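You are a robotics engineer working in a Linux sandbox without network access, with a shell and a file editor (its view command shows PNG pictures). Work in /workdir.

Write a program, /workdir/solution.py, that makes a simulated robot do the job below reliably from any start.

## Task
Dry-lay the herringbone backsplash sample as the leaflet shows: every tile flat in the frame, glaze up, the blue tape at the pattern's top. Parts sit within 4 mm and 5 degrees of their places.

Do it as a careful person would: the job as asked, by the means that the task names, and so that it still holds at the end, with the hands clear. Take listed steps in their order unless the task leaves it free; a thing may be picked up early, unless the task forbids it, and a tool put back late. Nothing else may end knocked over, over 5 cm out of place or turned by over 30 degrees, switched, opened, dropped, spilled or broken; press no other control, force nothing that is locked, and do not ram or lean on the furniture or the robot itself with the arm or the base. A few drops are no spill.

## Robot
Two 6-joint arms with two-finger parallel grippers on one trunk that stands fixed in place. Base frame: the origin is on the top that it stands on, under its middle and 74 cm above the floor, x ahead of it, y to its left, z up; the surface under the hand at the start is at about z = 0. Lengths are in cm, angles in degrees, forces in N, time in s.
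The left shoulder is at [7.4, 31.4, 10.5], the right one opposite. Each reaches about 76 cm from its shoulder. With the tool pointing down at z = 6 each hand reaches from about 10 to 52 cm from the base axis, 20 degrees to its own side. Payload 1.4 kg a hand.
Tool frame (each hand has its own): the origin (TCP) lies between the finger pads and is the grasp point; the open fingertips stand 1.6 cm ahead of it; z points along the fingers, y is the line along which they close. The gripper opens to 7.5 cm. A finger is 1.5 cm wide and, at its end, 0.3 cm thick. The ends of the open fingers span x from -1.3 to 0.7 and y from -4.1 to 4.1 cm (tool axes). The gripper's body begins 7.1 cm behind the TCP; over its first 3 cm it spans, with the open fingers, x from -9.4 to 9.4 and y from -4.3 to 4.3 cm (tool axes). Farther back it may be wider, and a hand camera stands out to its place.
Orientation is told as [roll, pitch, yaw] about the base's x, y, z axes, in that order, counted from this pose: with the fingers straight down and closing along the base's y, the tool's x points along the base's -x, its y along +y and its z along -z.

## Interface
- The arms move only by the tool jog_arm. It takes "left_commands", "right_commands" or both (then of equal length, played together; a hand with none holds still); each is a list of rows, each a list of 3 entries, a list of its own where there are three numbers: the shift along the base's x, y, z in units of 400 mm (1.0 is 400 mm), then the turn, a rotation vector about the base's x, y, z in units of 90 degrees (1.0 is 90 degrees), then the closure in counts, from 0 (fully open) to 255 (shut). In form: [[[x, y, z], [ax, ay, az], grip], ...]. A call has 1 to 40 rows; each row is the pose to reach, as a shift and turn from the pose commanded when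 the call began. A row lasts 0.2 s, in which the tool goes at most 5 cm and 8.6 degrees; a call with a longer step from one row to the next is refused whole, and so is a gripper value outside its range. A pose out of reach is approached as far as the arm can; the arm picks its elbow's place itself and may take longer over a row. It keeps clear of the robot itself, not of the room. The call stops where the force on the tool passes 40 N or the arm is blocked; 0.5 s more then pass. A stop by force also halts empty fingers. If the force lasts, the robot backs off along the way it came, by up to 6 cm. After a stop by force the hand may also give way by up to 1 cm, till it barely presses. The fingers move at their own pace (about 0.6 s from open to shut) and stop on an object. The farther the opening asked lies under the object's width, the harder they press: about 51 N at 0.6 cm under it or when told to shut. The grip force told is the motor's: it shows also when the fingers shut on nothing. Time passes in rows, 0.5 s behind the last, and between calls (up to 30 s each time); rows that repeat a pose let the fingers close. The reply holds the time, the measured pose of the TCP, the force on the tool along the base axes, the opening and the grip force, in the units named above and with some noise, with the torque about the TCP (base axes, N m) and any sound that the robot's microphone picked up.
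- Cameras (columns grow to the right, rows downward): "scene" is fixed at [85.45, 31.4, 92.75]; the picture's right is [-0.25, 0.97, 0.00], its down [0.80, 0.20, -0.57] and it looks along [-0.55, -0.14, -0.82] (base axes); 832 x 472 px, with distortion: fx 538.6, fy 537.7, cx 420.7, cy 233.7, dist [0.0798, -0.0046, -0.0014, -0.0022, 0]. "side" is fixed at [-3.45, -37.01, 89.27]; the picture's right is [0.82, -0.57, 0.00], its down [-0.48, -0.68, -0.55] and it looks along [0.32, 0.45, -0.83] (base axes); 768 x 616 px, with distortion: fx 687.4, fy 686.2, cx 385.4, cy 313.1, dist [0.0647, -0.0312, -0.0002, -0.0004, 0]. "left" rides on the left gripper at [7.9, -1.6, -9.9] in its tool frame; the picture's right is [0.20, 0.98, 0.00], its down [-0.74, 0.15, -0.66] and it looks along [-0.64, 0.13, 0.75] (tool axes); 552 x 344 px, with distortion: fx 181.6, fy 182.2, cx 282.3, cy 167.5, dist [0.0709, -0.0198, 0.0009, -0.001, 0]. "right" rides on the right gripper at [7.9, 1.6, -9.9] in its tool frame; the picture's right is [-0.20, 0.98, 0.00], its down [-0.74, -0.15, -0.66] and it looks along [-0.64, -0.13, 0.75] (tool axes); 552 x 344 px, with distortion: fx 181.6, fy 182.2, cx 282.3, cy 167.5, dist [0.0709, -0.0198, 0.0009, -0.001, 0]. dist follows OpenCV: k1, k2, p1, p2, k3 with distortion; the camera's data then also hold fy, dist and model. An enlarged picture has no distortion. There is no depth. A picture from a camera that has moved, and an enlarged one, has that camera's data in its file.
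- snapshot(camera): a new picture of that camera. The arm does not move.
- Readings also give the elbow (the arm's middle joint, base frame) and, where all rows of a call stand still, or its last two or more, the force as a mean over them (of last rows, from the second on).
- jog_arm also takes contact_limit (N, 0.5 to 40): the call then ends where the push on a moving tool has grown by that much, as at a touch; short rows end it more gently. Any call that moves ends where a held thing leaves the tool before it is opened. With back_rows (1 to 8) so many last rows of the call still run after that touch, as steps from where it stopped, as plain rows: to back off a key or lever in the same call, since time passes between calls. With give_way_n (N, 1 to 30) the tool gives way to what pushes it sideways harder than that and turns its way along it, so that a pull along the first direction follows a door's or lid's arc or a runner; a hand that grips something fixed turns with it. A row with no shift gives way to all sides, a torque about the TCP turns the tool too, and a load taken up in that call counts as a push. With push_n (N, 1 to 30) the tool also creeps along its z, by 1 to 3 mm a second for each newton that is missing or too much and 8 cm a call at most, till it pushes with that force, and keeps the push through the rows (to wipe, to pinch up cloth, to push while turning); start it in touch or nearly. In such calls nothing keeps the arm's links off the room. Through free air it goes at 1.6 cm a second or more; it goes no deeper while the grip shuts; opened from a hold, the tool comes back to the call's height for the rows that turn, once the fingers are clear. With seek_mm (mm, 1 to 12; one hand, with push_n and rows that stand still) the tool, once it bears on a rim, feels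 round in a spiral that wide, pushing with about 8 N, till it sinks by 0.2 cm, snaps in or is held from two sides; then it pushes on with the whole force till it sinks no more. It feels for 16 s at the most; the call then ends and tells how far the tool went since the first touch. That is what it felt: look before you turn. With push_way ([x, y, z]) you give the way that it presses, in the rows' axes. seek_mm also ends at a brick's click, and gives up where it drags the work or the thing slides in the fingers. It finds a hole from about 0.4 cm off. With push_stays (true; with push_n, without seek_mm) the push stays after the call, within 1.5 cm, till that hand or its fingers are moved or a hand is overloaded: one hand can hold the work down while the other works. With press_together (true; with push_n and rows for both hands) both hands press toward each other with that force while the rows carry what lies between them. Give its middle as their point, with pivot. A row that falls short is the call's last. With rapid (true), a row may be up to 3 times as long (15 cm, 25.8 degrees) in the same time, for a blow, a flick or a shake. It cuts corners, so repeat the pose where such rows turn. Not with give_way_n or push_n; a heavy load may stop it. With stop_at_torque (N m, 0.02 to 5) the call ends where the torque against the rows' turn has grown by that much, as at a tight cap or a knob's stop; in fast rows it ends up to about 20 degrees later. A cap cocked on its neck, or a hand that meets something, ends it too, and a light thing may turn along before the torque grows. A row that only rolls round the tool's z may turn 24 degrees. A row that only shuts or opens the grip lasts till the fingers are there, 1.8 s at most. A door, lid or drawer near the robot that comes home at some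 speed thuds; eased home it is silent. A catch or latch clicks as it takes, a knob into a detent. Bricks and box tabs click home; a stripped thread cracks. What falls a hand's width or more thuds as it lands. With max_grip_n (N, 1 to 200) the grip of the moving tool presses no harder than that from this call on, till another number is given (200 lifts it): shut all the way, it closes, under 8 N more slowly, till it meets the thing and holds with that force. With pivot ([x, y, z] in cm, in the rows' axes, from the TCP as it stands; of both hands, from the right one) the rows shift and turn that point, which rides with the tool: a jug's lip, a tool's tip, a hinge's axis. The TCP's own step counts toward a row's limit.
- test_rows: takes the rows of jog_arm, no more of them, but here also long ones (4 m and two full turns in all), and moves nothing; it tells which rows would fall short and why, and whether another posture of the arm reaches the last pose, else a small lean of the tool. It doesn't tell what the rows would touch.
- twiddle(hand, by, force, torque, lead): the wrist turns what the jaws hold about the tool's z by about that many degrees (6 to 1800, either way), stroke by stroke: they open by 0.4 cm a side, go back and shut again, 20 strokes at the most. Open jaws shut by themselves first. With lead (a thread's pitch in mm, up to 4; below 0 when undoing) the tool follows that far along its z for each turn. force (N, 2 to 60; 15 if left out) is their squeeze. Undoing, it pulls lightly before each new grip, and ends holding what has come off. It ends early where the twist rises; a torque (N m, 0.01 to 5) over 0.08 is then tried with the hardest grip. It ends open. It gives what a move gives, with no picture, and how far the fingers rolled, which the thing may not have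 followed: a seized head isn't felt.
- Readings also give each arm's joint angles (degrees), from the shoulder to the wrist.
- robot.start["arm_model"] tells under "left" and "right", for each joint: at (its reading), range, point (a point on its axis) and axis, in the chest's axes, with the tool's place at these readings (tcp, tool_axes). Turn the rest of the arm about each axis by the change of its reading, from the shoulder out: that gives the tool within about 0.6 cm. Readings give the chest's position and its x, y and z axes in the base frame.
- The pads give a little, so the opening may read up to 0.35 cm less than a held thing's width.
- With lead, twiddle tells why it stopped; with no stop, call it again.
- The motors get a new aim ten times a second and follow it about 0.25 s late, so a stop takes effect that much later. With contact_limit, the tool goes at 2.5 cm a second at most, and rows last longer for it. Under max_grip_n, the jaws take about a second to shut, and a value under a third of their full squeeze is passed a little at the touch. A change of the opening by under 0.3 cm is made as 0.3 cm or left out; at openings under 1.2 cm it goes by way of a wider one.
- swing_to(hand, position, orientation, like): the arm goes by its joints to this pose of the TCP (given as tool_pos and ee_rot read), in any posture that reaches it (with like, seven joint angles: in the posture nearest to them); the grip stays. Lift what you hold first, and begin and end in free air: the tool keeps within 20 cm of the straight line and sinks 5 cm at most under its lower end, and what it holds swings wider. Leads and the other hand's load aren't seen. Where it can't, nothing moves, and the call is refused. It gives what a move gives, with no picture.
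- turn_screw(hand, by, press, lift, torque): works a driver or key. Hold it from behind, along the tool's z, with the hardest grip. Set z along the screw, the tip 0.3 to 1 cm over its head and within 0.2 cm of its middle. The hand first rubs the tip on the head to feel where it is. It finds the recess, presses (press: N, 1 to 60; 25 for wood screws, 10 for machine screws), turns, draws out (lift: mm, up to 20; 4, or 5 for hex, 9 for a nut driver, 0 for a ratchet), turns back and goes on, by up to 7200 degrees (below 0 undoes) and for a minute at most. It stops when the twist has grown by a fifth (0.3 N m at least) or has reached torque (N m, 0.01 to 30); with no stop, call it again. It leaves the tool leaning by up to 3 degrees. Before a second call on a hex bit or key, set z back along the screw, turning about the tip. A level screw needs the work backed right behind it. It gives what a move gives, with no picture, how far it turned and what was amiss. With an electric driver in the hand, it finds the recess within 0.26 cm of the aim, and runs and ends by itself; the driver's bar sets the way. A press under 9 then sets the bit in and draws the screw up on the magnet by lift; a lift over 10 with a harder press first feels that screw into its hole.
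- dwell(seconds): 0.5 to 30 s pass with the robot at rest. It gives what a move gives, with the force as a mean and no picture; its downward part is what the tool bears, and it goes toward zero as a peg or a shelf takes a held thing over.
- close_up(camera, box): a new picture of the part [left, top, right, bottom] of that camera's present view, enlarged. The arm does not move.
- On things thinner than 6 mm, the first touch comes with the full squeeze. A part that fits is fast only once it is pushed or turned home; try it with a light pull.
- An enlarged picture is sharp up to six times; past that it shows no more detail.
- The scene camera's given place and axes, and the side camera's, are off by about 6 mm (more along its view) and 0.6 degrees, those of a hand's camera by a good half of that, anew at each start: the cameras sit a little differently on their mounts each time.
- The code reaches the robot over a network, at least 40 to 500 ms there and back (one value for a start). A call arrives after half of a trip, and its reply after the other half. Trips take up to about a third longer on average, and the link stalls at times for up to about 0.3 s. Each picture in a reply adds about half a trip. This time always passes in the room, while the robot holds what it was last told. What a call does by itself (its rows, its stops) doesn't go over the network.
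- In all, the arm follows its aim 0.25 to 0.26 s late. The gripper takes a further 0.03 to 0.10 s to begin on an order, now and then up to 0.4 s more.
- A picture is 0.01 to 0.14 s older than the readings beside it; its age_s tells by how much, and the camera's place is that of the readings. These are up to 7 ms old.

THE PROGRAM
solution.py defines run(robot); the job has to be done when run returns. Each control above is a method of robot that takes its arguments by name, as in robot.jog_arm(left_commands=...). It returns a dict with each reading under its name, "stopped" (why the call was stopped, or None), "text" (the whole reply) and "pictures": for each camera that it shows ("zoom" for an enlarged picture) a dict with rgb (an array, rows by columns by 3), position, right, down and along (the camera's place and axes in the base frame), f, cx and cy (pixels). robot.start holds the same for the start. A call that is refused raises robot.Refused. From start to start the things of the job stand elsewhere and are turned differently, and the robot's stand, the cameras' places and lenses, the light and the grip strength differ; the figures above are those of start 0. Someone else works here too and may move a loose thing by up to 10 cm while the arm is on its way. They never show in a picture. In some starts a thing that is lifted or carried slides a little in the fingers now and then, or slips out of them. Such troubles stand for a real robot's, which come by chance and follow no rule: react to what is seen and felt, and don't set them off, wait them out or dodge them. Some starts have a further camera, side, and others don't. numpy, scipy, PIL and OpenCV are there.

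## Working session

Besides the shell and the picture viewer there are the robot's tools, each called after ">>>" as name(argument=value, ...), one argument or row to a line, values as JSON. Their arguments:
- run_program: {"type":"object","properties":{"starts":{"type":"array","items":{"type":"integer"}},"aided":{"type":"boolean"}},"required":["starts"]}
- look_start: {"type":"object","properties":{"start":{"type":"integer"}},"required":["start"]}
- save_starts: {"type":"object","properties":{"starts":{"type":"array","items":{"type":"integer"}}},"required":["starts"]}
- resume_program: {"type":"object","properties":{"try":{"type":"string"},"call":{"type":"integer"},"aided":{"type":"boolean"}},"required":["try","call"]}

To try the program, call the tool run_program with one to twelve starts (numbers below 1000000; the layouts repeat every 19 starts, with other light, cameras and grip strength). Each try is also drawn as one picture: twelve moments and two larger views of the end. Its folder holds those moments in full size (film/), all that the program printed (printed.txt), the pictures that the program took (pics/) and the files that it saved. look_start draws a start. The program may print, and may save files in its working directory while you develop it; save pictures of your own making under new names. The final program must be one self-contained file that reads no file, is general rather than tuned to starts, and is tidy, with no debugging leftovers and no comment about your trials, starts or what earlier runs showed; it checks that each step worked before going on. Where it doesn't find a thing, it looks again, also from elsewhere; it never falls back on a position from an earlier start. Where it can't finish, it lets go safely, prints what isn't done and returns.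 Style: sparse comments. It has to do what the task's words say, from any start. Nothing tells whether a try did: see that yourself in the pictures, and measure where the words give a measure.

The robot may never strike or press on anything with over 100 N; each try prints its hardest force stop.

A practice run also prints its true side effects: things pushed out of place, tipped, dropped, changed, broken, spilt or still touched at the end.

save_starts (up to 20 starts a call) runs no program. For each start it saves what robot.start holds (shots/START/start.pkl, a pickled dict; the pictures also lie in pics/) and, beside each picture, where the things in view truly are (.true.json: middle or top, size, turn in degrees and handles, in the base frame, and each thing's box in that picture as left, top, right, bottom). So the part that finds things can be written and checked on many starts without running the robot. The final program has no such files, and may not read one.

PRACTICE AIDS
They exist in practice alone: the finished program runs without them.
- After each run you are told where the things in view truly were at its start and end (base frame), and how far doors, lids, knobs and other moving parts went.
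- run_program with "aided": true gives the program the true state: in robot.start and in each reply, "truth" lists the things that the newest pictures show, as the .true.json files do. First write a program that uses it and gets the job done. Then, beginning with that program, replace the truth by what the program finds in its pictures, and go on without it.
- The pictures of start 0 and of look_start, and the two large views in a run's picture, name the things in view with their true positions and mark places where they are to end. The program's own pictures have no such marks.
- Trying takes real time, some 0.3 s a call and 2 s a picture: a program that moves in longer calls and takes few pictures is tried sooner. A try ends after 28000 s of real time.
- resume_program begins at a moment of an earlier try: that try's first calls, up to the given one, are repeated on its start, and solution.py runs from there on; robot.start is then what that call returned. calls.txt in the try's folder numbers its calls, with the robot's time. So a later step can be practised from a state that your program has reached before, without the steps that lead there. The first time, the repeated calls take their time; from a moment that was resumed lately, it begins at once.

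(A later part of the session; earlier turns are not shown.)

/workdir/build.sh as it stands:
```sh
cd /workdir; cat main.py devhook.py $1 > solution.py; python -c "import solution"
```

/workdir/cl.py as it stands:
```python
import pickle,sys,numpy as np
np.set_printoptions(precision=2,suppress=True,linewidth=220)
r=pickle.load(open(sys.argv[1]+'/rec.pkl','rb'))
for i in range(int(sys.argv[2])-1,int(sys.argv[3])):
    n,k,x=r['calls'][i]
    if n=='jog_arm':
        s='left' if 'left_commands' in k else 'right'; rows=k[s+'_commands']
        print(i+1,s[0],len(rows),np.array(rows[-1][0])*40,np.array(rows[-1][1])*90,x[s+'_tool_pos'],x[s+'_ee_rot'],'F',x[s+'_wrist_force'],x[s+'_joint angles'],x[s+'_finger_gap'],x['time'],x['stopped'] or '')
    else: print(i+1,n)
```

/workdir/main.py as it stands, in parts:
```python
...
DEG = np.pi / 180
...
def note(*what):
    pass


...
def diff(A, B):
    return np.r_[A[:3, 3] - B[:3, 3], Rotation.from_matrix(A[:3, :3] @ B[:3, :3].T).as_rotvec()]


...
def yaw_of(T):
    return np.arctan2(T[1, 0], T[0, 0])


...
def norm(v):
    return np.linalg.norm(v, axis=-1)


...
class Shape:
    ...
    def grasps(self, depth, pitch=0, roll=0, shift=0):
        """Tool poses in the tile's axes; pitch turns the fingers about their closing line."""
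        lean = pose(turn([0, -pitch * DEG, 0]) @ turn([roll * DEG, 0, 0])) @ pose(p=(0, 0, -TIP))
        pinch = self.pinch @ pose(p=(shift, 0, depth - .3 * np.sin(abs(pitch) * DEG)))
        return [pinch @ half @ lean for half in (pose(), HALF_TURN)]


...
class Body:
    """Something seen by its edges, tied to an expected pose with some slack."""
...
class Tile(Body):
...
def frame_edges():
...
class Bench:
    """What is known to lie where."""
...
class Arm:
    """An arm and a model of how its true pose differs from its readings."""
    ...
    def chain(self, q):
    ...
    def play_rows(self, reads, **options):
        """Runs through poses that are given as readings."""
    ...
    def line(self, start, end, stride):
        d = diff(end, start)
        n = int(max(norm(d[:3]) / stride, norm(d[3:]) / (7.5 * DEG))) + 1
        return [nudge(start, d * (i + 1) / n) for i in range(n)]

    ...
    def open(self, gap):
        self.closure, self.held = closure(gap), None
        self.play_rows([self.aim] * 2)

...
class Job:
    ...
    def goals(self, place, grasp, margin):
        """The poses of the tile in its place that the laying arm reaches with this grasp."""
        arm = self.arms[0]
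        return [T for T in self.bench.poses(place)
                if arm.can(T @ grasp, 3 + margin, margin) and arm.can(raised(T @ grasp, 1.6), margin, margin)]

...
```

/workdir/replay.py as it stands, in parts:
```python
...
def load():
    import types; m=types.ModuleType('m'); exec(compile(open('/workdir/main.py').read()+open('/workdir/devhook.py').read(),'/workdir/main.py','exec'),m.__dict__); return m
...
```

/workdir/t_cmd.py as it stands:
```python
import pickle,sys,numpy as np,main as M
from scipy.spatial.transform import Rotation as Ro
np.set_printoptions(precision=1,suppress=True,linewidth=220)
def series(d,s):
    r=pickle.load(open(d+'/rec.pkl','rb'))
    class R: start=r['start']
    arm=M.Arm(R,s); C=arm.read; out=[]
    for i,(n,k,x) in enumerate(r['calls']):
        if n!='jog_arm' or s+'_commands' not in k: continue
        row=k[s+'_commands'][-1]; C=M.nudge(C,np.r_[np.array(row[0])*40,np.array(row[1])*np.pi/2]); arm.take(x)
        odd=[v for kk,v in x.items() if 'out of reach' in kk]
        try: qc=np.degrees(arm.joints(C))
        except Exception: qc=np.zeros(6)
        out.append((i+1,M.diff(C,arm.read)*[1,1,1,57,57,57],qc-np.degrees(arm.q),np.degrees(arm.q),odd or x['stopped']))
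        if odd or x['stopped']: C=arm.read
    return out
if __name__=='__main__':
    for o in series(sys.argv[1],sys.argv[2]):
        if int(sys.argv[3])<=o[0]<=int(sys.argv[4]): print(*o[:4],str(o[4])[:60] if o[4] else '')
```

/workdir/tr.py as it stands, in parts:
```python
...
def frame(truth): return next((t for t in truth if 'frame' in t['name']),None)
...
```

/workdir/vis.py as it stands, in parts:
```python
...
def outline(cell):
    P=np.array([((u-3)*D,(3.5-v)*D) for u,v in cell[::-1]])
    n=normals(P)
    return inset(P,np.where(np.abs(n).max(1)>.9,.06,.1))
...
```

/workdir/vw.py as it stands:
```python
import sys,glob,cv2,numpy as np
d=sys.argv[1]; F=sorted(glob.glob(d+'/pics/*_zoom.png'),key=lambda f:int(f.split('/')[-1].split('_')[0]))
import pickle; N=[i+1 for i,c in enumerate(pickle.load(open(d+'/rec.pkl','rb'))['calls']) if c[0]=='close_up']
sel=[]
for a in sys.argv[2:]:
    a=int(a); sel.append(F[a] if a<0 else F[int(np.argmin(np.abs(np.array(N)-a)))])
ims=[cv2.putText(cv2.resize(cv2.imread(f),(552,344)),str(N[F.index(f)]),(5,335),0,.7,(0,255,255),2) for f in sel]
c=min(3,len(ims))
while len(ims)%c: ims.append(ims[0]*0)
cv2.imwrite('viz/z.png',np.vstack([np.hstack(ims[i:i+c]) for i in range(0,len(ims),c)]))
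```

```bash
cd /workdir && cat > st.py <<'EOF'
"""restore a Job as at the end of a run's survey"""
import pickle,sys,numpy as np
from replay import load
m=load()
def job(run):
    r=pickle.load(open(run+'/rec.pkl','rb')); d=r['dump'][0]
    class R: start=r['start']
    j=m.Job(R); fr=m.Body(d['frame'],m.frame_edges())
    j.arms.sort(key=lambda arm: m.norm(arm.foot - fr.T[:2, 3]))
    j.bench=m.Bench(fr,j.places)
    for a,(f,mt) in zip(j.arms,d['arms']): a.faults,a.mount,a.obstacles=f,mt,j.bench.clear
    for c,ar,T,o in d['loose']:
        sh=next(p.shape for p in j.places if p.shape.outline.shape==o.shape and np.allclose(p.shape.outline,o) and p.shape.colour==c)
        t=m.Tile(sh,T); t.flat=T[2,2]>.999; j.bench.loose.append(t)
    return j
if __name__=='__main__':
    for run in sys.argv[1:]:
        j=job(run); print(run,j.bench.frame.T[:2,3],np.degrees(m.yaw_of(j.bench.frame.T)).round(), np.degrees(j.arms[0].faults[:10]).round(1), j.arms[0].faults[12:15].round(1))
        for p in j.places:
            out=[]
            for pitch in (0,5,10):
                for g in p.shape.grasps(m.PINCH,pitch):
                    out.append((len(j.goals(p,g,3)),len(j.goals(p,g,0))))
            print('  %-26s'%p.name,out)
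EOF
python st.py runs/019_start0 runs/019_start7; grep -n -E "PICK teal lower left" -A12 runs/019_start0/log.txt | head -60 | cut -c1-200
```

```text
runs/019_start0 [28.13 19.49] -90.0 [0.4 0.4 0.1 1.9 0.4 0.8 0.1 0.2 0.4 0.8] [-0.3  0.1 -0.3]
  teal top right corner      [(1, 1), (0, 0), (1, 1), (0, 0), (1, 1), (0, 0)]
  teal top left corner       [(1, 1), (0, 0), (1, 1), (0, 0), (1, 1), (0, 0)]
  white top triangle         [(1, 1), (1, 1), (1, 1), (1, 1), (0, 1), (1, 1)]
  teal upper right           [(1, 1), (0, 0), (1, 1), (0, 0), (1, 1), (0, 0)]
  teal upper left            [(0, 0), (1, 1), (0, 0), (1, 1), (0, 0), (1, 1)]
  white top                  [(1, 1), (1, 1), (1, 1), (1, 1), (1, 1), (1, 1)]
  teal lower right           [(1, 1), (0, 0), (1, 1), (0, 0), (1, 1), (0, 0)]
  teal middle left           [(0, 0), (1, 1), (0, 0), (1, 1), (0, 0), (1, 1)]
  white upper whole          [(2, 2), (2, 2), (2, 2), (2, 2), (2, 2), (2, 2)]
  white bottom               [(1, 1), (1, 1), (1, 1), (1, 1), (1, 1), (1, 1)]
  teal lower left            [(0, 0), (0, 0), (0, 0), (0, 0), (0, 0), (0, 0)]
  white lower whole          [(2, 2), (2, 2), (2, 2), (2, 2), (2, 2), (2, 2)]
  teal bottom triangle       [(1, 1), (0, 0), (0, 1), (0, 0), (0, 0), (0, 0)]
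  teal bottom right corner   [(0, 0), (1, 1), (0, 0), (1, 1), (0, 0), (1, 1)]
runs/019_start7 [32.49 14.77] -90.0 [ 0.3  0.1  0.5  3.7  1.7 -0.4  0.4  0.2  0.5  1.3] [-0.  -0.1 -0.1]
  teal top right corner      [(1, 1), (0, 0), (1, 1), (0, 0), (1, 1), (0, 0)]
  teal top left corner       [(1, 1), (0, 0), (1, 1), (0, 0), (1, 1), (0, 0)]
  white top triangle         [(0, 1), (1, 1), (0, 0), (1, 1), (0, 0), (1, 1)]
  teal upper right           [(1, 1), (0, 0), (1, 1), (0, 0), (1, 1), (0, 0)]
  teal upper left            [(0, 0), (1, 1), (0, 0), (1, 1), (0, 0), (1, 1)]
  white top                  [(1, 1), (1, 1), (1, 1), (1, 1), (1, 1), (1, 1)]
  teal lower right           [(1, 1), (0, 0), (1, 1), (0, 0), (1, 1), (0, 0)]
  teal middle left           [(0, 0), (1, 1), (0, 0), (1, 1), (0, 0), (1, 1)]
  white upper whole          [(2, 2), (2, 2), (2, 2), (2, 2), (2, 2), (2, 2)]
  white bottom               [(1, 1), (1, 1), (1, 1), (1, 1), (1, 1), (1, 1)]
  teal lower left            [(0, 0), (1, 1), (0, 0), (1, 1), (0, 0), (1, 1)]
  white lower whole          [(2, 2), (2, 2), (2, 2), (2, 2), (2, 2), (2, 2)]
  teal bottom triangle       [(1, 1), (1, 1), (1, 1), (0, 1), (1, 1), (0, 0)]
  teal bottom right corner   [(0, 0), (1, 1), (0, 0), (1, 1), (0, 0), (1, 1)]
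301:440 PICK teal lower left left [11.57 -2.22  1.88] True
302-442 recognise [((1.06), 46, (1.92))]
303-442 settle 1.0 True 0.09 [11.61 -2.17  1.91] [-0. -0.] [ 0.04  0.05  0.03 -0.04  0.01 -0.03]
304-444 settle 1.0 True 0.06 [11.58 -2.17  1.91] [-0. -0.] [-0.03 -0.    0.01 -0.    0.01 -0.1 ]
305-447 grip left 4.74 4.8 50.7 short 0.03
306-448 held 1.0 tip [ 0.12 -0.02  0.58] rpy [  -0.05  -23.84 -179.77]
307-449 stage [14.03 -1.94  1.9 ] 140.0
308-451 held 1.0 tip [ 0.11 -0.02  0.58] rpy [  -0.07  -23.65 -179.81]
309-453 held 1.0 tip [ 0.11 -0.02  0.58] rpy [  -0.11  -23.74 -179.77]
310-453 staged 0.02 0.02
311:455 PICK teal lower left left [14.03 -1.94  1.9 ] True
312-457 recognise [((1.04), 46, (1.92))]
313-457 settle 1.0 True 0.19 [13.97 -1.92  1.91] [-0.  0.] [-0.06  0.03  0.01 -0.01 -0.04  0.14]
314-459 settle 1.0 True 0.12 [13.98 -1.91  1.91] [-0.  0.] [ 0.01  0.01  0.   -0.   -0.06 -0.04]
315-465 grip left 4.77 4.8 50.8 short -0.01
316-466 held 1.0 tip [-0.02 -0.01  0.71] rpy [  0.03  -8.47 179.99]
317-467 stage [14.03 -1.94  1.9 ] 140.0
318-469 held 1.0 tip [-0.02 -0.02  0.71] rpy [ -0.06  -8.46 179.97]
319-471 held 1.0 tip [-0.03 -0.01  0.7 ] rpy [ -0.06  -8.42 179.96]
320-471 staged -0.03 0.02
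321:473 PICK teal lower left left [14.03 -1.94  1.9 ] True
322-475 recognise [((1.05), 46, (1.92))]
323-475 settle 1.0 True 0.18 [13.83 -1.88  1.91] [-0.  0.] [-0.2   0.07  0.01 -0.01 -0.04  0.09]
324-477 settle 1.0 True 0.12 [13.89 -1.87  1.92] [-0.  0.] [ 0.06  0.01  0.   -0.01 -0.06  0.03]
325-480 grip left 4.77 4.8 51.0 short -0.08
326-481 held 1.0 tip [ 0.07 -0.02  0.81] rpy [  -0.16   -8.47 -179.87]
327-482 stage [14.03 -1.94  1.9 ] 140.0
328-484 held 1.0 tip [ 0.07 -0.03  0.81] rpy [  -0.17   -8.4  -179.9 ]
329-486 held 1.0 tip [ 0.06 -0.02  0.8 ] rpy [  -0.14   -8.34 -179.84]
330-486 staged -0.03 0.02
331:488 PICK teal lower left left [14.03 -1.94  1.9 ] True
332-490 recognise [((1.05), 46, (1.92))]
333-490 settle 1.0 True 0.15 [13.9  -1.96  1.91] [-0.  0.] [-0.13 -0.01  0.01 -0.02 -0.04  0.17]
334-492 settle 1.0 True 0.11 [13.91 -1.97  1.92] [-0.  0.] [ 0.01 -0.01  0.   -0.   -0.05 -0.06]
335-495 grip left 4.77 4.8 50.9 short -0.15
336-496 held 1.0 tip [ 0.14 -0.02  0.8 ] rpy [  -0.02   -8.56 -179.68]
337-497 stage [14.03 -1.94  1.9 ] 140.0
338-499 held 1.0 tip [ 0.13 -0.02  0.79] rpy [  -0.06   -8.37 -179.66]
339-501 held 1.0 tip [ 0.13 -0.02  0.79] rpy [  -0.04   -8.4  -179.68]
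340-501 staged -0.08 0.0
341:503 PICK teal lower left left [14.03 -1.94  1.9 ] True
342-505 recognise [((1.05), 46, (1.92))]
343-505 settle 1.0 True 0.16 [13.93 -1.96  1.91] [-0.  0.] [-0.1  -0.01  0.01 -0.01 -0.04  0.07]
344-507 settle 0.99 True 0.11 [13.99 -1.95  1.91] [-0.  0.] [ 0.06  0.    0.   -0.   -0.05  0.06]
345-510 grip left 4.77 4.8 50.7 short -0.06
346-511 held 1.0 tip [ 0.01 -0.01  0.8 ] rpy [  -0.04   -8.52 -179.83]
347-512 stage [14.03 -1.94  1.9 ] 140.0
348-514 held 1.0 tip [ 0.01 -0.02  0.78] rpy [  -0.08   -8.3  -179.86]
349-516 held 1.0 tip [ 0.01 -0.01  0.79] rpy [   0.09   -8.42 -179.85]
350-516 staged 0.01 0.02
351:518 PICK teal lower left left [14.03 -1.94  1.9 ] True
352-520 recognise [((1.05), 46, (1.92))]
353-520 settle 1.0 True 0.16 [13.86 -1.91  1.91] [-0.  0.] [-0.16  0.03  0.01 -0.01 -0.03  0.16]
354-522 settle 1.0 True 0.11 [13.9  -1.91  1.92] [-0.  0.] [ 0.04  0.    0.   -0.   -0.06  0.08]
355-526 grip left 4.77 4.8 51.3 short -0.02
356-527 held 0.98 tip [-0.04 -0.01  0.77] rpy [  -0.1    -8.36 -179.99]
357-528 stage [14.03 -1.94  1.9 ] 140.0
358-530 held 1.0 tip [-0.04 -0.02  0.75] rpy [ -0.13  -8.23 179.92]
359-532 held 1.0 tip [-0.03 -0.01  0.77] rpy [ -0.1   -8.37 179.97]
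360-532 staged -0.02 0.03
```

```bash
cd /workdir && python cl.py runs/019_start7 108 127; python t_cmd.py runs/019_start7 left 108 127; python - <<'EOF'
import pickle,numpy as np
r=pickle.load(open('/workdir/runs/019_start7/rec.pkl','rb'))
print(r['start']['arm_model']['left'])
print(r['calls'][110][2]['text'])
print(r['calls'][111][2]['text'])
EOF
```

```text
108 l 5 [-1.05  1.14  3.  ] [-0.07 -0.05 -0.04] [41.36, 6.39, 8.22] [-1.0, -5.1, -44.1] F [-0.6, 0.4, -1.4] [34.0, 42.1, 0.0, 56.1, 77.0, 88.1, -10.1] 5.33 218.1 
109 close_up
110 l 20 [ 9.79 41.17  0.6 ] [-1.11 -8.79 60.31] [51.2, 47.58, 8.83] [-0.2, -13.9, 16.1] F [-8.6, -3.9, -2.5] [-21.3, 51.1, 0.0, 38.6, 76.5, 88.6, -5.0] 5.33 223.8 
111 l 4 [1.38 0.58 0.12] [ 0.59 -1.37 -0.11] [54.98, 49.04, 9.38] [0.5, -21.3, 15.9] F [-8.0, -3.7, -3.8] [-21.3, 57.4, 0.0, 26.3, 75.1, 88.6, -5.0] 5.33 225.5 
112 l 2 [0. 0. 0.] [0. 0. 0.] [55.11, 49.0, 9.05] [0.4, -21.2, 15.9] F [3.8, 2.8, 1.2] [-21.2, 57.7, 0.0, 26.5, 74.7, 88.4, -5.0] 5.74 228.3 
113 l 2 [-0.02 -0.01  0.49] [-0.  0. -0.] [52.16, 48.06, 9.17] [0.3, -20.1, 16.0] F [9.7, 3.1, 2.0] [-21.4, 44.6, 0.0, 50.2, 65.2, 88.4, -5.1] 5.74 229.6 
114 l 8 [ 0.32  0.04 -0.14] [-1.52  4.81 -0.15] [53.42, 48.41, 9.07] [0.2, -17.8, 15.9] F [-0.4, -0.9, -3.3] [-21.2, 55.6, 0.0, 29.9, 76.7, 88.6, -5.1] 5.14 232.2 
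115 close_up
116 l 7 [-3.13 -0.9  -3.85] [-4.15 11.02 -0.41] [53.43, 48.72, 5.49] [0.2, -14.2, 15.5] F [0.6, 1.0, -2.6] [-21.5, 60.3, 0.0, 29.0, 76.5, 88.7, -5.8] 5.14 235.2 
117 close_up
118 l 6 [-3.28 -1.08 -1.24] [-3.49  8.63  0.49] [49.08, 47.2, 3.81] [-0.6, -3.8, 16.3] F [-11.1, -4.1, -4.3] [-21.6, 57.2, 0.0, 39.1, 80.0, 89.1, -5.3] 5.14 237.8 
119 l 6 [1.5  0.61 0.62] [ 0.15 -1.62 -0.22] [50.95, 47.72, 4.77] [-0.1, -8.3, 16.5] F [-11.5, -4.4, -6.2] [-21.3, 58.0, 0.0, 34.9, 78.7, 89.2, -4.8] 5.14 239.8 
120 l 5 [-1.12 -0.12 -0.73] [-2.28  4.23 -0.6 ] [49.46, 47.18, 4.26] [-0.2, -4.9, 16.3] F [-9.5, -3.0, -5.1] [-21.3, 56.9, 0.0, 38.4, 79.8, 89.3, -5.1] 5.14 241.4 
121 l 5 [ 0.96  0.64 -0.01] [-0.81 -0.3  -0.27] [50.82, 47.66, 4.72] [0.2, -8.0, 16.6] F [5.5, 2.3, -2.3] [-21.2, 58.0, 0.0, 35.1, 78.9, 89.5, -4.6] 5.14 242.9 
122 l 8 [-0.85 -0.16 -1.65] [-2.56  3.71 -0.97] [49.56, 47.41, 2.91] [-0.9, -3.9, 15.9] F [4.0, 1.8, -0.6] [-21.7, 59.1, 0.0, 37.6, 79.5, 88.7, -5.8] 5.14 245.4 
123 l 2 [0. 0. 0.] [0. 0. 0.] [49.42, 47.37, 2.91] [-0.9, -3.6, 15.9] F [2.2, -0.1, 0.3] [-21.7, 58.9, 0.0, 38.0, 79.6, 88.7, -5.8] 3.48 247.4 
124 close_up
125 l 4 [-0.01 -0.02  2.55] [ 0.77 -1.87 -0.01] [49.23, 47.34, 5.42] [-0.8, -5.8, 15.9] F [2.5, 0.5, -1.7] [-21.8, 55.3, 0.0, 38.9, 80.2, 88.7, -5.8] 3.48 249.7 
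126 l 20 [-8.8   5.4   3.01] [  8.07   1.53 -80.84] [49.22, 47.34, 5.41] [-0.8, -5.7, 15.9] F [2.3, 0.6, -3.7] [-21.8, 55.3, 0.0, 38.9, 80.2, 88.7, -5.8] 3.48 251.0 
127 l 19 [-9.45  5.41 -0.66] [  8.87   1.84 -89.85] [36.6, 51.54, 5.52] [4.5, 7.1, -73.7] F [0.2, 0.2, 1.0] [-25.7, 16.7, 0.0, 103.1, 54.5, 96.2, -100.0] 3.48 255.7 
108 [-0.1 -0.1  0.1 -0.2 -0.  -0.2] [ 0.1 -0.2 -0.   0.1 -0.2 -0.1] [ 34.   42.1  56.1  77.   88.1 -10. ] 
110 [-0.1 -0.1  0.1  0.   0.3 -0.2] [ 0.1 -0.1 -0.2  0.5  0.1 -0.1] [-21.3  51.1  38.6  76.5  88.5  -5. ] 
111 [-2.5 -1.  -0.3 -2.   5.8 -0.3] [ 0.1 -0.7  1.2  5.7  0.1 -0.3] [-21.3  57.2  26.6  74.9  88.5  -5. ] 
112 [-2.7 -0.9  0.  -1.9  5.7 -0.2] [-0.  -1.   1.   6.1  0.2 -0.3] [-21.2  57.6  26.7  74.5  88.5  -5. ] ["row 1 (row 1: the arm can't take that pose from this postu
113 [ 2.9  0.9  0.4  0.4 -1.  -0.1] [  0.2  14.6 -27.7  12.    0.    0.2] [-21.4  44.6  50.2  65.2  88.4  -5.1] 
114 [ 2.   0.6  0.3 -0.4  1.6 -0.1] [  0.2  32.6 -64.9  33.9   0.2   0.1] [-21.2  55.4  30.3  76.5  88.6  -5.1] 
116 [-1.1 -0.6  0.1 -3.5  9.1 -0.1] [   0.1  120.5 -244.3  133.6    0.     0.1] [-21.5  60.3  29.   76.5  88.7  -5.8] 
118 [-0.1 -0.1  0.5 -3.5  7.9 -0.2] [ 0.   5.4 -8.  11.4 -0.4 -0.2] [-21.6  57.2  39.2  80.   89.   -5.3] 
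119 [-0.5 -0.1  0.2 -5.1 10.5 -0.8] [ -0.4  43.1 -83.7  52.3  -1.   -1.1] [-21.4  58.2  34.7  78.9  89.2  -4.8] ['row 5 (row 5: joint 4 at its end (1 is at the shoulder); s
120 [ 0.4  0.4 -0.2 -1.2  1.  -0.4] [ -0.5   6.9 -12.6   7.1  -0.8  -0.8] [-21.3  56.8  38.6  79.7  89.4  -5. ] ['row 4 (row 4: joint 4 at its end (1 is at the shoulder); s
121 [-0.4  0.2 -0.5 -2.1  2.5 -0.6] [ -0.6   7.2 -12.8   8.7  -1.1  -1.2] [-21.2  57.9  35.3  78.8  89.5  -4.6] ['row 3 (row 3: joint 4 at its end (1 is at the shoulder); s
122 [ 0.4  0.1  0.2 -0.4  0.1 -0.1] [-0.   3.2 -6.5  3.5 -0.3 -0.1] [-21.7  59.1  37.5  79.6  88.7  -5.8] 
123 [ 0.5  0.1  0.2 -0.3 -0.2 -0.1] [-0.   3.3 -6.7  3.3 -0.4 -0.1] [-21.7  59.   37.7  79.8  88.7  -5.8] 
125 [ 0.7  0.1  0.2 -0.2  0.  -0.2] [ 0.1  4.9 -9.8  5.  -0.2 -0. ] [-21.8  55.2  39.   80.2  88.6  -5.9] 
126 [ -8.1   5.5   3.2   7.8   1.6 -80.6] [ -5.9 -27.8  40.3 -12.   -0.2 -87.3] [-21.8  55.3  38.7  80.4  88.6  -5.9] ['row 1 (row 1: joint 4 at its end (1 is at the shoulder); s
127 [ 3.2  1.2 -0.8 -6.9 -2.9 -0.8] [ -2.8   7.5 -10.2   3.1  -7.8  -2.9] [ -25.7   16.8  103.    54.5   96.2 -100. ] 
{'at': [0.22, 24.66, 0.0, 77.74, 77.23, 89.86, 0.37], 'range': [[-148.0, 173.0], [-88.0, 118.0], [0.0, 0.0], [2.0, 175.0], [-88.0, 88.0], [2.0, 178.0], [-118.0, 118.0]], 'point': [[6.0, 30.0, -4.09], [8.0, 29.99, 0.0], [8.0, 29.99, 0.0], [19.02, 29.95, 24.0], [44.23, 29.85, 24.59], [48.23, 29.84, 17.22], [44.3, 29.85, 13.66]], 'axis': [[0.0, 0.0, -1.0], [0.0038, 1.0, 0.0], [0.0, 0.0, 0.0], [0.0038, 1.0, 0.0], [0.0038, 1.0, 0.0], [1.0, -0.0038, 0.0065], [-0.0065, 0.0024, 1.0]], 'slides': [False, False, False, False, False, False, False], 'tcp': [39.99, 29.8, 0.54], 'tool_axes': [[-1.0, -0.0026, -0.0065], [-0.0026, 1.0, -0.0024], [0.0065, -0.0024, -1.0]]}
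time: 225.5
left_tool_pos: [54.98, 49.04, 9.38]
left_ee_rot: [0.5, -21.3, 15.9]
left_wrist_force: [-8.0, -3.7, -3.8]
left_mean force: [-6.72, -3.27, -3.16]
left_moment: [0.32, -0.8, -0.02]
left_finger_gap: 5.33
left_grasp_force: 0.1
left_joint angles: [-21.3, 57.4, 0.0, 26.3, 75.1, 88.6, -5.0]
left_elbow: [28.59, 38.8, 24.69]
right_tool_pos: [24.13, -38.64, 17.42]
right_ee_rot: [-0.8, -4.4, -25.9]
right_wrist_force: [0.1, 0.0, 0.1]
right_mean force: [0.63, -0.02, 0.02]
right_moment: [-0.03, 0.01, 0.02]
right_finger_gap: 5.85
right_grasp_force: 0.1
right_joint angles: [-24.9, -8.8, 0.0, 100.9, 83.6, 90.9, 1.0]
right_elbow: [4.09, -29.1, 36.62]
left joints allow a turn about the tool's z of: [110.0, -120.0]
chest position: [-0.02, -0.0, 10.49]
chest axes: [[1.0, 0.0, 0.0], [0.0, 1.0, 0.0], [0.0, 0.0, 1.0]]
time: 228.3
left_tool_pos: [55.11, 49.0, 9.05]
left_ee_rot: [0.4, -21.2, 15.9]
left_wrist_force: [3.8, 2.8, 1.2]
left_mean force: [1.5, 0.28, 0.11]
left_moment: [-0.01, 0.01, 0.01]
left_finger_gap: 5.74
left_grasp_force: 0.0
left_joint angles: [-21.2, 57.7, 0.0, 26.5, 74.7, 88.4, -5.0]
left_elbow: [28.69, 38.81, 24.61]
left hand out of reach, approached as far as the arm can: row 1 (row 1: the arm can't take that pose from this posture; short by 0.0 cm and 6.0 degrees)
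right_tool_pos: [24.13, -38.64, 17.42]
right_ee_rot: [-0.8, -4.4, -25.9]
right_wrist_force: [0.8, -0.4, 0.4]
right_mean force: [0.15, 0.05, -0.06]
right_moment: [0.03, -0.03, 0.02]
right_finger_gap: 5.85
right_grasp_force: 0.0
right_joint angles: [-24.9, -8.8, 0.0, 100.9, 83.6, 90.9, 1.0]
right_elbow: [4.09, -29.1, 36.62]
left joints allow a turn about the tool's z of: [110.0, -120.0]
chest position: [-0.02, -0.0, 10.49]
chest axes: [[1.0, 0.0, 0.0], [0.0, 1.0, 0.0], [0.0, 0.0, 1.0]]
```

```bash
cd /workdir && cat > t_lim.py <<'EOF'
import sys,glob,numpy as np,t_cmd,pickle
for d in sorted(glob.glob('runs/01[3-9]*')):
    try: r=pickle.load(open(d+'/rec.pkl','rb'))
    except Exception: continue
    if not r.get('dump'): continue
    for s in('left','right'):
        Q=np.array([x[s+'_joint angles'] for n,k,x in r['calls'] if n=='jog_arm' and s+'_commands' in k])
        odd=[(i+1,x[s+'_joint angles'][1:5:1],[v for kk,v in x.items() if 'out of reach' in kk][0][10:50]) for i,(n,k,x) in enumerate(r['calls']) if n=='jog_arm' and s+'_commands' in k and any('out of reach' in kk for kk in x)]
        fr=r['dump'][0]['frame']; main='left' if fr[1,3]>0 else 'right'
        f=np.degrees(r['dump'][0]['arms'][0 if s==main else 1][0])
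        lo=Q[Q[:,3]<45]
        print(d[5:],s,'j4off %.1f sag %.1f'%(f[3],f[9]),'max j4',Q[:,4].max(),'| elbow<45: max j4',lo[:,4].max() if len(lo) else None,'min elbow',Q[:,3].min(),odd[:2])
EOF
python t_lim.py | cut -c1-260
```

```text
015_start0 left j4off 2.0 sag 0.9 max j4 85.4 | elbow<45: max j4 85.4 min elbow 29.1 []
015_start0 right j4off 3.6 sag 0.3 max j4 84.6 | elbow<45: max j4 None min elbow 53.6 []
015_start2 left j4off -0.8 sag 0.1 max j4 85.3 | elbow<45: max j4 None min elbow 52.9 [(110, [43.4, 0.0, 54.7, 81.9], " 6: the arm would meet the robot's body;"), (114, [42.8, 0.0, 63.9, 73.1], " 3: the arm would meet the robot's body;")]
015_start2 right j4off 1.8 sag 0.7 max j4 85.5 | elbow<45: max j4 None min elbow 54.3 []
015_start5 left j4off -0.6 sag 0.2 max j4 86.1 | elbow<45: max j4 84.6 min elbow 18.9 []
015_start5 right j4off -0.5 sag 0.2 max j4 85.6 | elbow<45: max j4 None min elbow 53.9 []
016_start1 left j4off 2.6 sag 0.9 max j4 85.4 | elbow<45: max j4 82.6 min elbow 33.8 []
016_start1 right j4off -2.3 sag 0.4 max j4 86.0 | elbow<45: max j4 None min elbow 54.3 [(125, [-16.8, 0.0, 133.0, 60.6], " 3: the arm would meet the robot's body;"), (127, [-16.8, 0.0, 133.0, 60.6], " 1: the arm would meet the robot's body;")]
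016_start13 left j4off -1.7 sag 0.1 max j4 85.9 | elbow<45: max j4 72.2 min elbow 25.4 []
016_start13 right j4off 1.8 sag 0.4 max j4 85.5 | elbow<45: max j4 None min elbow 55.2 []
016_start5 left j4off -0.7 sag 0.3 max j4 86.0 | elbow<45: max j4 84.5 min elbow 17.4 []
016_start5 right j4off -0.5 sag 0.3 max j4 85.9 | elbow<45: max j4 85.2 min elbow 28.7 []
017_start4 left j4off 4.3 sag 0.4 max j4 84.8 | elbow<45: max j4 None min elbow 55.3 []
017_start4 right j4off -5.6 sag 0.3 max j4 85.6 | elbow<45: max j4 None min elbow 52.6 []
017_start8 left j4off -2.2 sag 0.5 max j4 84.9 | elbow<45: max j4 None min elbow 51.0 []
017_start8 right j4off 0.9 sag 0.5 max j4 85.0 | elbow<45: max j4 None min elbow 56.1 []
018_start0 left j4off 1.8 sag 0.5 max j4 85.6 | elbow<45: max j4 85.6 min elbow 30.3 []
018_start0 right j4off 3.6 sag 0.6 max j4 84.6 | elbow<45: max j4 82.0 min elbow 42.5 []
018_start13 left j4off -1.7 sag -0.3 max j4 86.7 | elbow<45: max j4 83.8 min elbow 15.5 []
018_start13 right j4off 1.6 sag 0.5 max j4 85.9 | elbow<45: max j4 85.6 min elbow 15.4 []
018_start2 left j4off -0.9 sag 0.1 max j4 85.9 | elbow<45: max j4 85.0 min elbow 26.1 []
018_start2 right j4off 1.9 sag 0.8 max j4 86.6 | elbow<45: max j4 None min elbow 49.1 [(113, [1.7, 0.0, 112.5, 63.3], " 6: the arm would meet the robot's body;"), (116, [1.7, 0.0, 112.5, 63.3], " 1: the arm would meet the robot's body;")]
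019_start0 left j4off 1.9 sag 0.8 max j4 85.3 | elbow<45: max j4 84.7 min elbow 15.9 []
019_start0 right j4off 3.7 sag 0.2 max j4 84.6 | elbow<45: max j4 81.4 min elbow 43.8 []
019_start13 left j4off -1.6 sag 0.2 max j4 86.2 | elbow<45: max j4 86.2 min elbow 18.5 []
019_start13 right j4off 1.7 sag 0.1 max j4 85.5 | elbow<45: max j4 85.3 min elbow 18.2 []
019_start2 left j4off -0.8 sag 0.2 max j4 86.3 | elbow<45: max j4 86.3 min elbow 27.2 []
019_start2 right j4off 1.9 sag 0.5 max j4 85.5 | elbow<45: max j4 None min elbow 54.6 []
019_start3 left j4off 1.3 sag 0.1 max j4 86.2 | elbow<45: max j4 86.2 min elbow 18.9 []
019_start3 right j4off 1.0 sag -0.2 max j4 85.1 | elbow<45: max j4 82.0 min elbow 32.6 []
019_start7 left j4off 3.7 sag 1.3 max j4 86.4 | elbow<45: max j4 82.4 min elbow 26.3 [(112, [57.7, 0.0, 26.5, 74.7], " 1: the arm can't take that pose from th"), (119, [58.0, 0.0, 34.9, 78.7], ' 5: joint 4 at its end (1 is at the shou')]
019_start7 right j4off 4.3 sag 0.5 max j4 85.7 | elbow<45: max j4 78.7 min elbow 32.1 []
019_start9 left j4off -0.7 sag -0.1 max j4 86.0 | elbow<45: max j4 None min elbow 54.9 []
019_start9 right j4off 2.4 sag 0.5 max j4 85.9 | elbow<45: max j4 83.3 min elbow 42.1 []
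```

```bash
cd /workdir && ls runs/019_start7 runs/019_start7/film shots/7 shots/7/pics; python vw.py runs/019_start7 109 115 117 124; cat runs/019_start7/printed.txt; sed -n 105,130p runs/019_start7/calls.txt | cut -c1-200
```

```text
runs/019_start7:
calls.txt
film
film.png
log.txt
pics
printed.txt
rec.pkl
solution.py

runs/019_start7/film:
00_0s.png
01_24s.png
02_62s.png
03_90s.png
04_121s.png
05_157s.png
06_208s.png
07_264s.png
08_333s.png
09_418s.png
10_550s.png
11_646s.png

shots/7:
pics
start.pkl

shots/7/pics:
000_left.json
000_left.png
000_left.true.json
000_right.json
000_right.png
000_right.true.json
000_scene.json
000_scene.png
000_scene.true.json
000_side.json
000_side.png
000_side.true.json
Stopped: it keeps going wrong
Not laid: teal upper left, white top, teal lower right, teal middle left, white upper whole, white bottom, teal lower left, white lower whole, teal bottom triangle, teal bottom right corner
105 214.3 s jog_arm
106 214.6 s close_up
107 216.2 s jog_arm
108 218.1 s jog_arm
109 218.4 s close_up
110 223.8 s jog_arm
111 225.5 s jog_arm
112 228.3 s jog_arm
113 229.6 s jog_arm
114 232.2 s jog_arm
115 232.5 s close_up
116 235.2 s jog_arm
117 235.6 s close_up
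118 237.8 s jog_arm
119 239.8 s jog_arm
120 241.4 s jog_arm
121 242.9 s jog_arm
122 245.4 s jog_arm
123 247.4 s jog_arm
124 247.7 s close_up
125 249.7 s jog_arm
126 251.0 s jog_arm
127 255.7 s jog_arm
128 257.4 s jog_arm
129 261.6 s jog_arm
130 262.0 s close_up
```

>>> look_start(
  start=7,
)

```text
time: 0.0
left_tool_pos: [39.97, 29.77, 11.06]
left_ee_rot: [-0.1, -0.4, 0.1]
left_wrist_force: [-0.8, 0.0, -0.7]
left_moment: [-0.02, -0.02, 0.0]
left_finger_gap: 7.51
left_grasp_force: 0.0
left_joint angles: [0.2, 24.7, 0.0, 77.7, 77.2, 89.9, 0.4]
left_elbow: [19.01, 29.89, 34.49]
right_tool_pos: [39.96, -29.76, 13.03]
right_ee_rot: [0.2, -0.3, -0.1]
right_wrist_force: [0.4, 0.5, 1.0]
right_moment: [0.02, 0.01, 0.03]
right_finger_gap: 7.51
right_grasp_force: 0.1
right_joint angles: [0.2, 24.9, 0.0, 72.9, 81.9, 89.8, 0.3]
right_elbow: [19.1, -29.9, 34.4]
chest position: [-0.02, -0.0, 10.49]
chest axes: [[1.0, 0.0, 0.0], [0.0, 1.0, 0.0], [0.0, 0.0, 1.0]]
pictures: runs/020_start7/pics/000_scene.png, runs/020_start7/pics/000_right.png, runs/020_start7/pics/000_left.png, runs/020_start7/pics/000_side.png
```

View /workdir/runs/020_start7/pics/000_scene.png

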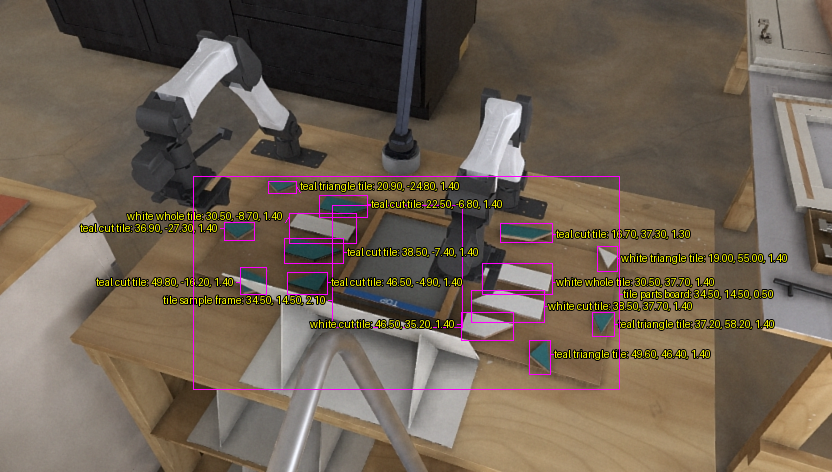

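View /workdir/viz/z.png

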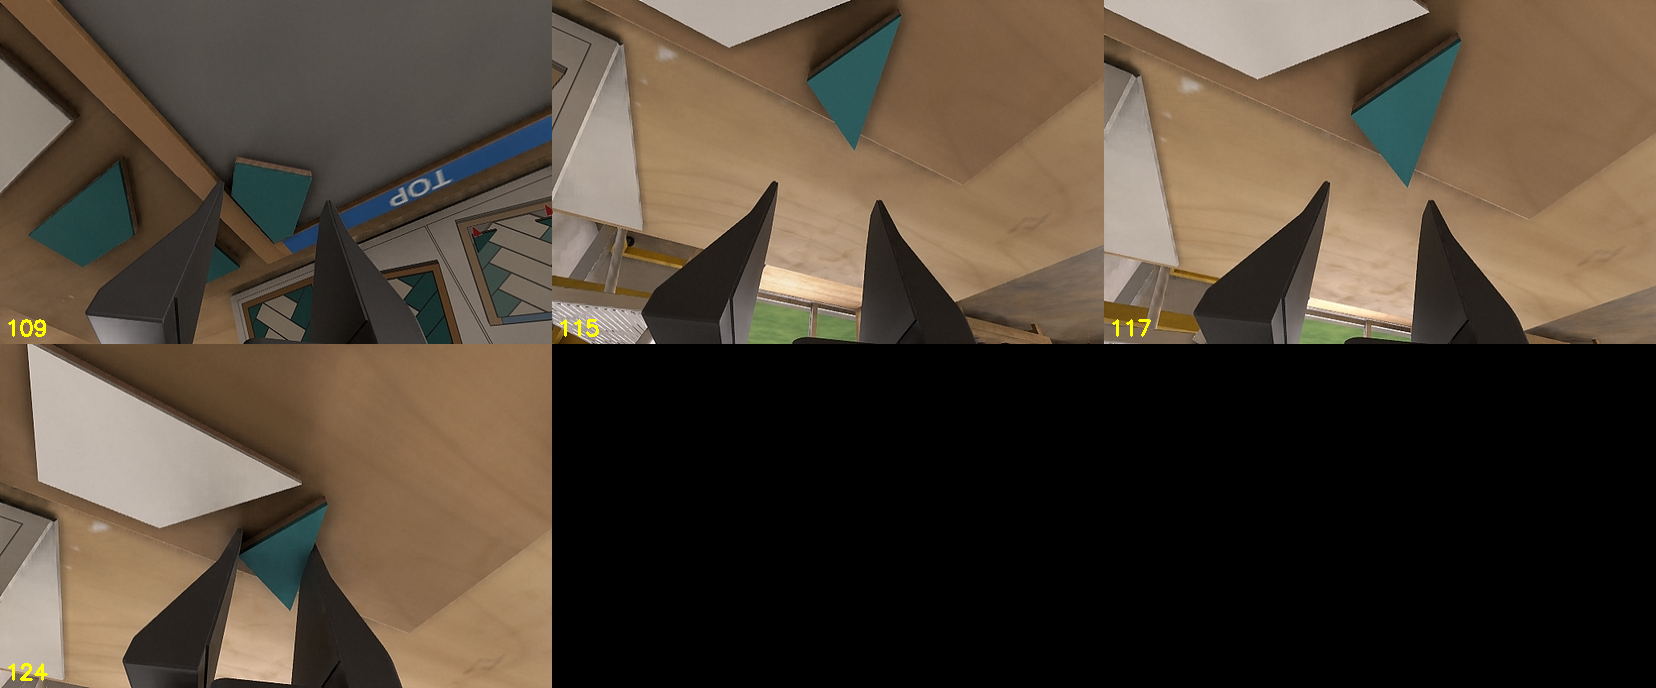

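```bash
cd /workdir && cat > x4.py <<'EOF'

def _run(robot):
    arm = Arm(robot, "left")
    def T_of(elbow, j4, z, b=-21):
        lo, hi = 0., 90.
        for _ in range(30):
            s = (lo + hi) / 2
            T = arm.chain(np.radians([b, s, elbow, j4, 88.6, -5]))[0]
            lo, hi = (s, hi) if T[2, 3] > z else (lo, s)
        return T, s
    def probe():
        for elbow in (18, 28, 40, 55):
            out = []
            for j4 in range(70, 91, 3):
                T, s = T_of(elbow, j4, 9)
                d = diff(T, arm.aim)
                r = robot.test_rows(left_commands=[[(d[:3] / 40).tolist(), (d[3:] / (90 * DEG)).tolist(), 0]])
                out.append((j4, r["text"][:110]))
            note("probe", elbow, *["\n   %s %s" % o for o in out])
    probe()
    for elbow, j4 in ((55, 76), (40, 76), (40, 82), (28, 76), (28, 80), (28, 84), (40, 84), (55, 84), (18, 80), (55, 76)):
        T, s = T_of(elbow, j4, 9)
        arm.play_rows(arm.line(arm.aim, T, 2) + [T])
        note("moved", elbow, j4, s, np.degrees(arm.q), diff(arm.read, T), arm.force)
EOF
sh build.sh x4.py
```

```text
(no output)
```

>>> run_program(
  starts=[7],
)

```text
start 7: the program ran to its end; ended at 28 s after 38 calls; force stops 1, the hardest at 40 N; side effects: none; picture: runs/021_start7/film.png
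truly, at the start (base frame, cm): tile sample frame middle [34.5, 14.5, 2.1], turned -90.0 degrees; white triangle tile middle [19.0, 55.0, 1.4], turned -19.0 degrees; teal triangle tile middle [49.6, 46.4, 1.4], turned -165.0 degrees; teal cut tile middle [36.9, -27.3, 1.4], turned -114.0 degrees; white cut tile middle [38.5, 37.7, 1.4], turned -90.0 degrees; teal cut tile middle [38.5, -7.4, 1.4], turned -90.0 degrees; teal cut tile middle [46.5, -4.9, 1.4], turned -90.0 degrees; white whole tile middle [30.5, 37.7, 1.4], turned -90.0 degrees; teal cut tile middle [16.7, 37.3, 1.3], turned -80.0 degrees; teal cut tile middle [49.8, -16.2, 1.4], turned -144.0 degrees; white whole tile middle [30.5, -8.7, 1.4], turned -90.0 degrees; teal cut tile middle [22.5, -6.8, 1.4], turned -90.0 degrees; white cut tile middle [46.5, 35.2, 1.4], turned -90.0 degrees; teal triangle tile middle [20.9, -24.8, 1.4], turned -79.0 degrees; teal triangle tile middle [37.2, 58.2, 1.4], turned -153.0 degrees; tile parts board middle [34.5, 14.5, 0.5], turned -90.0 degrees
truly, at the end (base frame, cm): tile sample frame middle [34.5, 14.5, 2.1], turned -90.0 degrees; white triangle tile middle [19.0, 55.0, 1.4], turned -19.0 degrees; teal triangle tile middle [49.6, 46.4, 1.4], turned -165.0 degrees; teal cut tile middle [36.9, -27.3, 1.4], turned -114.0 degrees; white cut tile middle [38.5, 37.7, 1.4], turned -90.0 degrees; teal cut tile middle [38.5, -7.4, 1.4], turned -90.0 degrees; teal cut tile middle [46.5, -4.9, 1.4], turned -90.0 degrees; white whole tile middle [30.5, 37.7, 1.4], turned -90.0 degrees; teal cut tile middle [16.7, 37.3, 1.3], turned -80.0 degrees; teal cut tile middle [49.8, -16.2, 1.4], turned -144.0 degrees; white whole tile middle [30.5, -8.7, 1.4], turned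 -90.0 degrees; teal cut tile middle [22.5, -6.8, 1.4], turned -90.0 degrees; white cut tile middle [46.5, 35.2, 1.4], turned -90.0 degrees; teal triangle tile middle [20.9, -24.8, 1.4], turned -79.0 degrees; teal triangle tile middle [37.2, 58.2, 1.4], turned -153.0 degrees; tile sample leaflet middle [63.1, 14.5, 13.3], turned -90.0 degrees
 row 2 (left hand): the force on the tool passed its limit at 40 N (the readings are from after the stop); the commanded pose is now the measured one
```

```bash
cd /workdir && cat runs/021_start7/log.txt | cut -c1-170; python cl.py runs/021_start7 29 38
```

```text
7 probe 18 
   70 every row is in reach 
   73 every row is in reach 
   76 every row is in reach 
   79 every row is in reach 
   82 every row is in reach 
   85 every row is in reach 
   88 every row is in reach
14 probe 28 
   70 every row is in reach 
   73 every row is in reach 
   76 every row is in reach 
   79 every row is in reach 
   82 every row is in reach 
   85 every row is in reach 
   88 every row is in reach
21 probe 40 
   70 every row is in reach 
   73 every row is in reach 
   76 every row is in reach 
   79 every row is in reach 
   82 every row is in reach 
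   85 every row is in reach 
   88 every row is in reach
28 probe 55 
   70 every row is in reach 
   73 every row is in reach 
   76 every row is in reach 
   79 every row is in reach 
   82 every row is in reach 
   85 every row is in reach 
   88 every row is in reach
29 moved 55 76 41.57 [-21.07  41.61  54.68  76.1   88.72  -5.03] [ 0.04  0.11  0.11  0.   -0.    0.  ] [-4.1 -1.8 -1.7]
30 moved 40 76 50.1 [-21.06  50.34  39.58  75.95  88.63  -5.  ] [ 0.12  0.11 -0.    0.   -0.    0.  ] [-2.8 -0.6 -0.7]
31 moved 40 82 50.07 [-21.03  50.45  39.31  80.64  88.53  -5.06] [ 0.74  0.29 -0.02  0.01 -0.03 -0.  ] [4.3 0.9 0.8]
32 moved 28 76 56.81 [-21.05  56.6   28.71  75.44  88.53  -5.05] [ 0.03  0.04 -0.13 -0.   -0.   -0.  ] [-6.3 -2.9 -2. ]
33 moved 28 80 56.56 [-20.91  55.88  28.8   76.27  88.66  -5.02] [ 1.3   0.43  0.4   0.02 -0.06 -0.  ] [-9.  -2.3 -2.6]
34 moved 28 84 56.45 [-21.05  57.5   27.36  75.59  88.5   -5.04] [ 3.46  1.35 -0.27  0.05 -0.13 -0.  ] [ 3.3  1.4 -3.8]
35 KEYS [('left hand out of reach, approached as far as the arm can', 'row 3 (row 3: joint 4 at its end (1 is at the shoulder); short by 0.7 cm and 2.0 degrees)')]
35 moved 40 84 50.14 [-20.97  50.15  42.64  81.21  88.67  -4.95] [ 0.29  0.11 -1.15  0.   -0.    0.  ] [ 7.1  3.3 -1.4]
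36 KEYS [('left hand out of reach, approached as far as the arm can', 'row 3 (row 3: joint 4 at its end (1 is at the shoulder); short by 1.7 cm and 3.0 degrees)')]
36 moved 55 84 42.19 [-21.16  43.02  53.68  82.84  88.55  -5.06] [ 0.85  0.44 -0.17  0.01 -0.03  0.  ] [ 3.3  1.5 -1.9]
37 moved 18 80 61.96 [-20.93  60.94  17.75  75.65  88.4   -4.98] [ 1.8   0.56  1.44  0.03 -0.09 -0.  ] [-4.4 -2.5 -3.7]
Traceback (most recent call last):
  File "solution.py", line 1582, in run
    _run(rec)
    ~~~~^^^^^
  File "solution.py", line 1615, in _run
    arm.play_rows(arm.line(arm.aim, T, 2) + [T])
    ~~~~~~~~~~~~~^^^^^^^^^^^^^^^^^^^^^^^^^^^^^^^
  File "solution.py", line 924, in play_rows
    raise Trouble(reply["stopped"])
<run_path>.Trouble: stopped in row 2 (left hand): the force on the tool passed its limit at 40 N (the readings are from after the stop); the commanded pose is now the mea

cpu 0
29 l 10 [ 6.47 15.73 -2.06] [ 0.36 -7.16 15.79] [46.48, 45.61, 9.11] [-0.6, -7.7, 16.0] F [-4.1, -1.8, -1.7] [-21.0, 41.5, 0.0, 54.8, 76.0, 88.8, -5.0] 7.51 13.3 
30 l 4 [4.65 1.78 0.  ] [ 2.32 -6.04  0.  ] [51.21, 47.39, 9.0] [-0.1, -14.2, 15.9] F [-2.8, -0.6, -0.7] [-21.1, 50.2, 0.0, 39.8, 75.8, 88.6, -5.0] 7.51 15.0 
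31 l 3 [-2.39 -0.92 -0.  ] [-2.14  5.57 -0.  ] [49.44, 46.66, 8.98] [-0.6, -9.7, 15.9] F [4.3, 0.9, 0.8] [-21.0, 50.3, 0.0, 39.6, 80.4, 88.6, -5.0] 7.51 16.4 
32 l 4 [ 5.59  2.14 -0.  ] [  4.04 -10.51   0.  ] [54.32, 48.55, 8.87] [0.3, -19.3, 15.7] F [-6.3, -2.9, -2.0] [-21.0, 56.4, 0.0, 29.1, 75.2, 88.5, -5.0] 7.51 18.1 
33 l 2 [-1.57 -0.6   0.  ] [-1.35  3.51  0.  ] [54.02, 48.34, 9.4] [0.4, -19.1, 15.6] F [-9.0, -2.3, -2.6] [-20.9, 56.0, 0.0, 28.6, 76.3, 88.7, -5.0] 7.51 19.4 
34 l 3 [-2.89 -1.04 -0.4 ] [-2.74  6.99  0.09] [54.59, 48.65, 8.73] [0.3, -19.6, 15.7] F [3.3, 1.4, -3.8] [-21.0, 57.8, 0.0, 26.8, 75.9, 88.6, -5.0] 7.51 20.9 
35 l 5 [-6.68 -2.59  0.27] [-4.83 12.8   0.01] [48.2, 46.17, 7.85] [-0.8, -6.1, 16.0] F [7.1, 3.3, -1.4] [-21.0, 50.1, 0.0, 42.7, 81.2, 88.6, -5.0] 7.51 22.4 
36 l 4 [-4.93 -1.89  1.15] [-2.64  6.7  -0.03] [44.12, 44.72, 8.83] [-1.4, -0.6, 16.1] F [3.3, 1.5, -1.9] [-21.2, 43.1, 0.0, 53.5, 82.9, 88.6, -5.1] 7.51 23.9 
37 l 7 [10.91  4.07  0.17] [  7.08 -18.24  -0.09] [56.83, 49.35, 10.44] [0.8, -25.7, 15.4] F [-4.4, -2.5, -3.7] [-20.9, 60.3, 0.0, 19.0, 75.0, 88.4, -5.0] 7.51 26.2 
38 l 7 [-10.39  -3.85  -1.44] [-6.34 17.1   0.11] [56.77, 49.34, 5.28] [0.0, -21.1, 15.7] F [-18.0, -7.2, -11.5] [-21.0, 62.7, 0.0, 25.7, 70.5, 88.1, -5.0] 7.51 27.6 stopped in row 2 (left hand): the force on the tool passed its limit at 40 N (the readings are from after the stop); the commanded pose is now the measured one
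```

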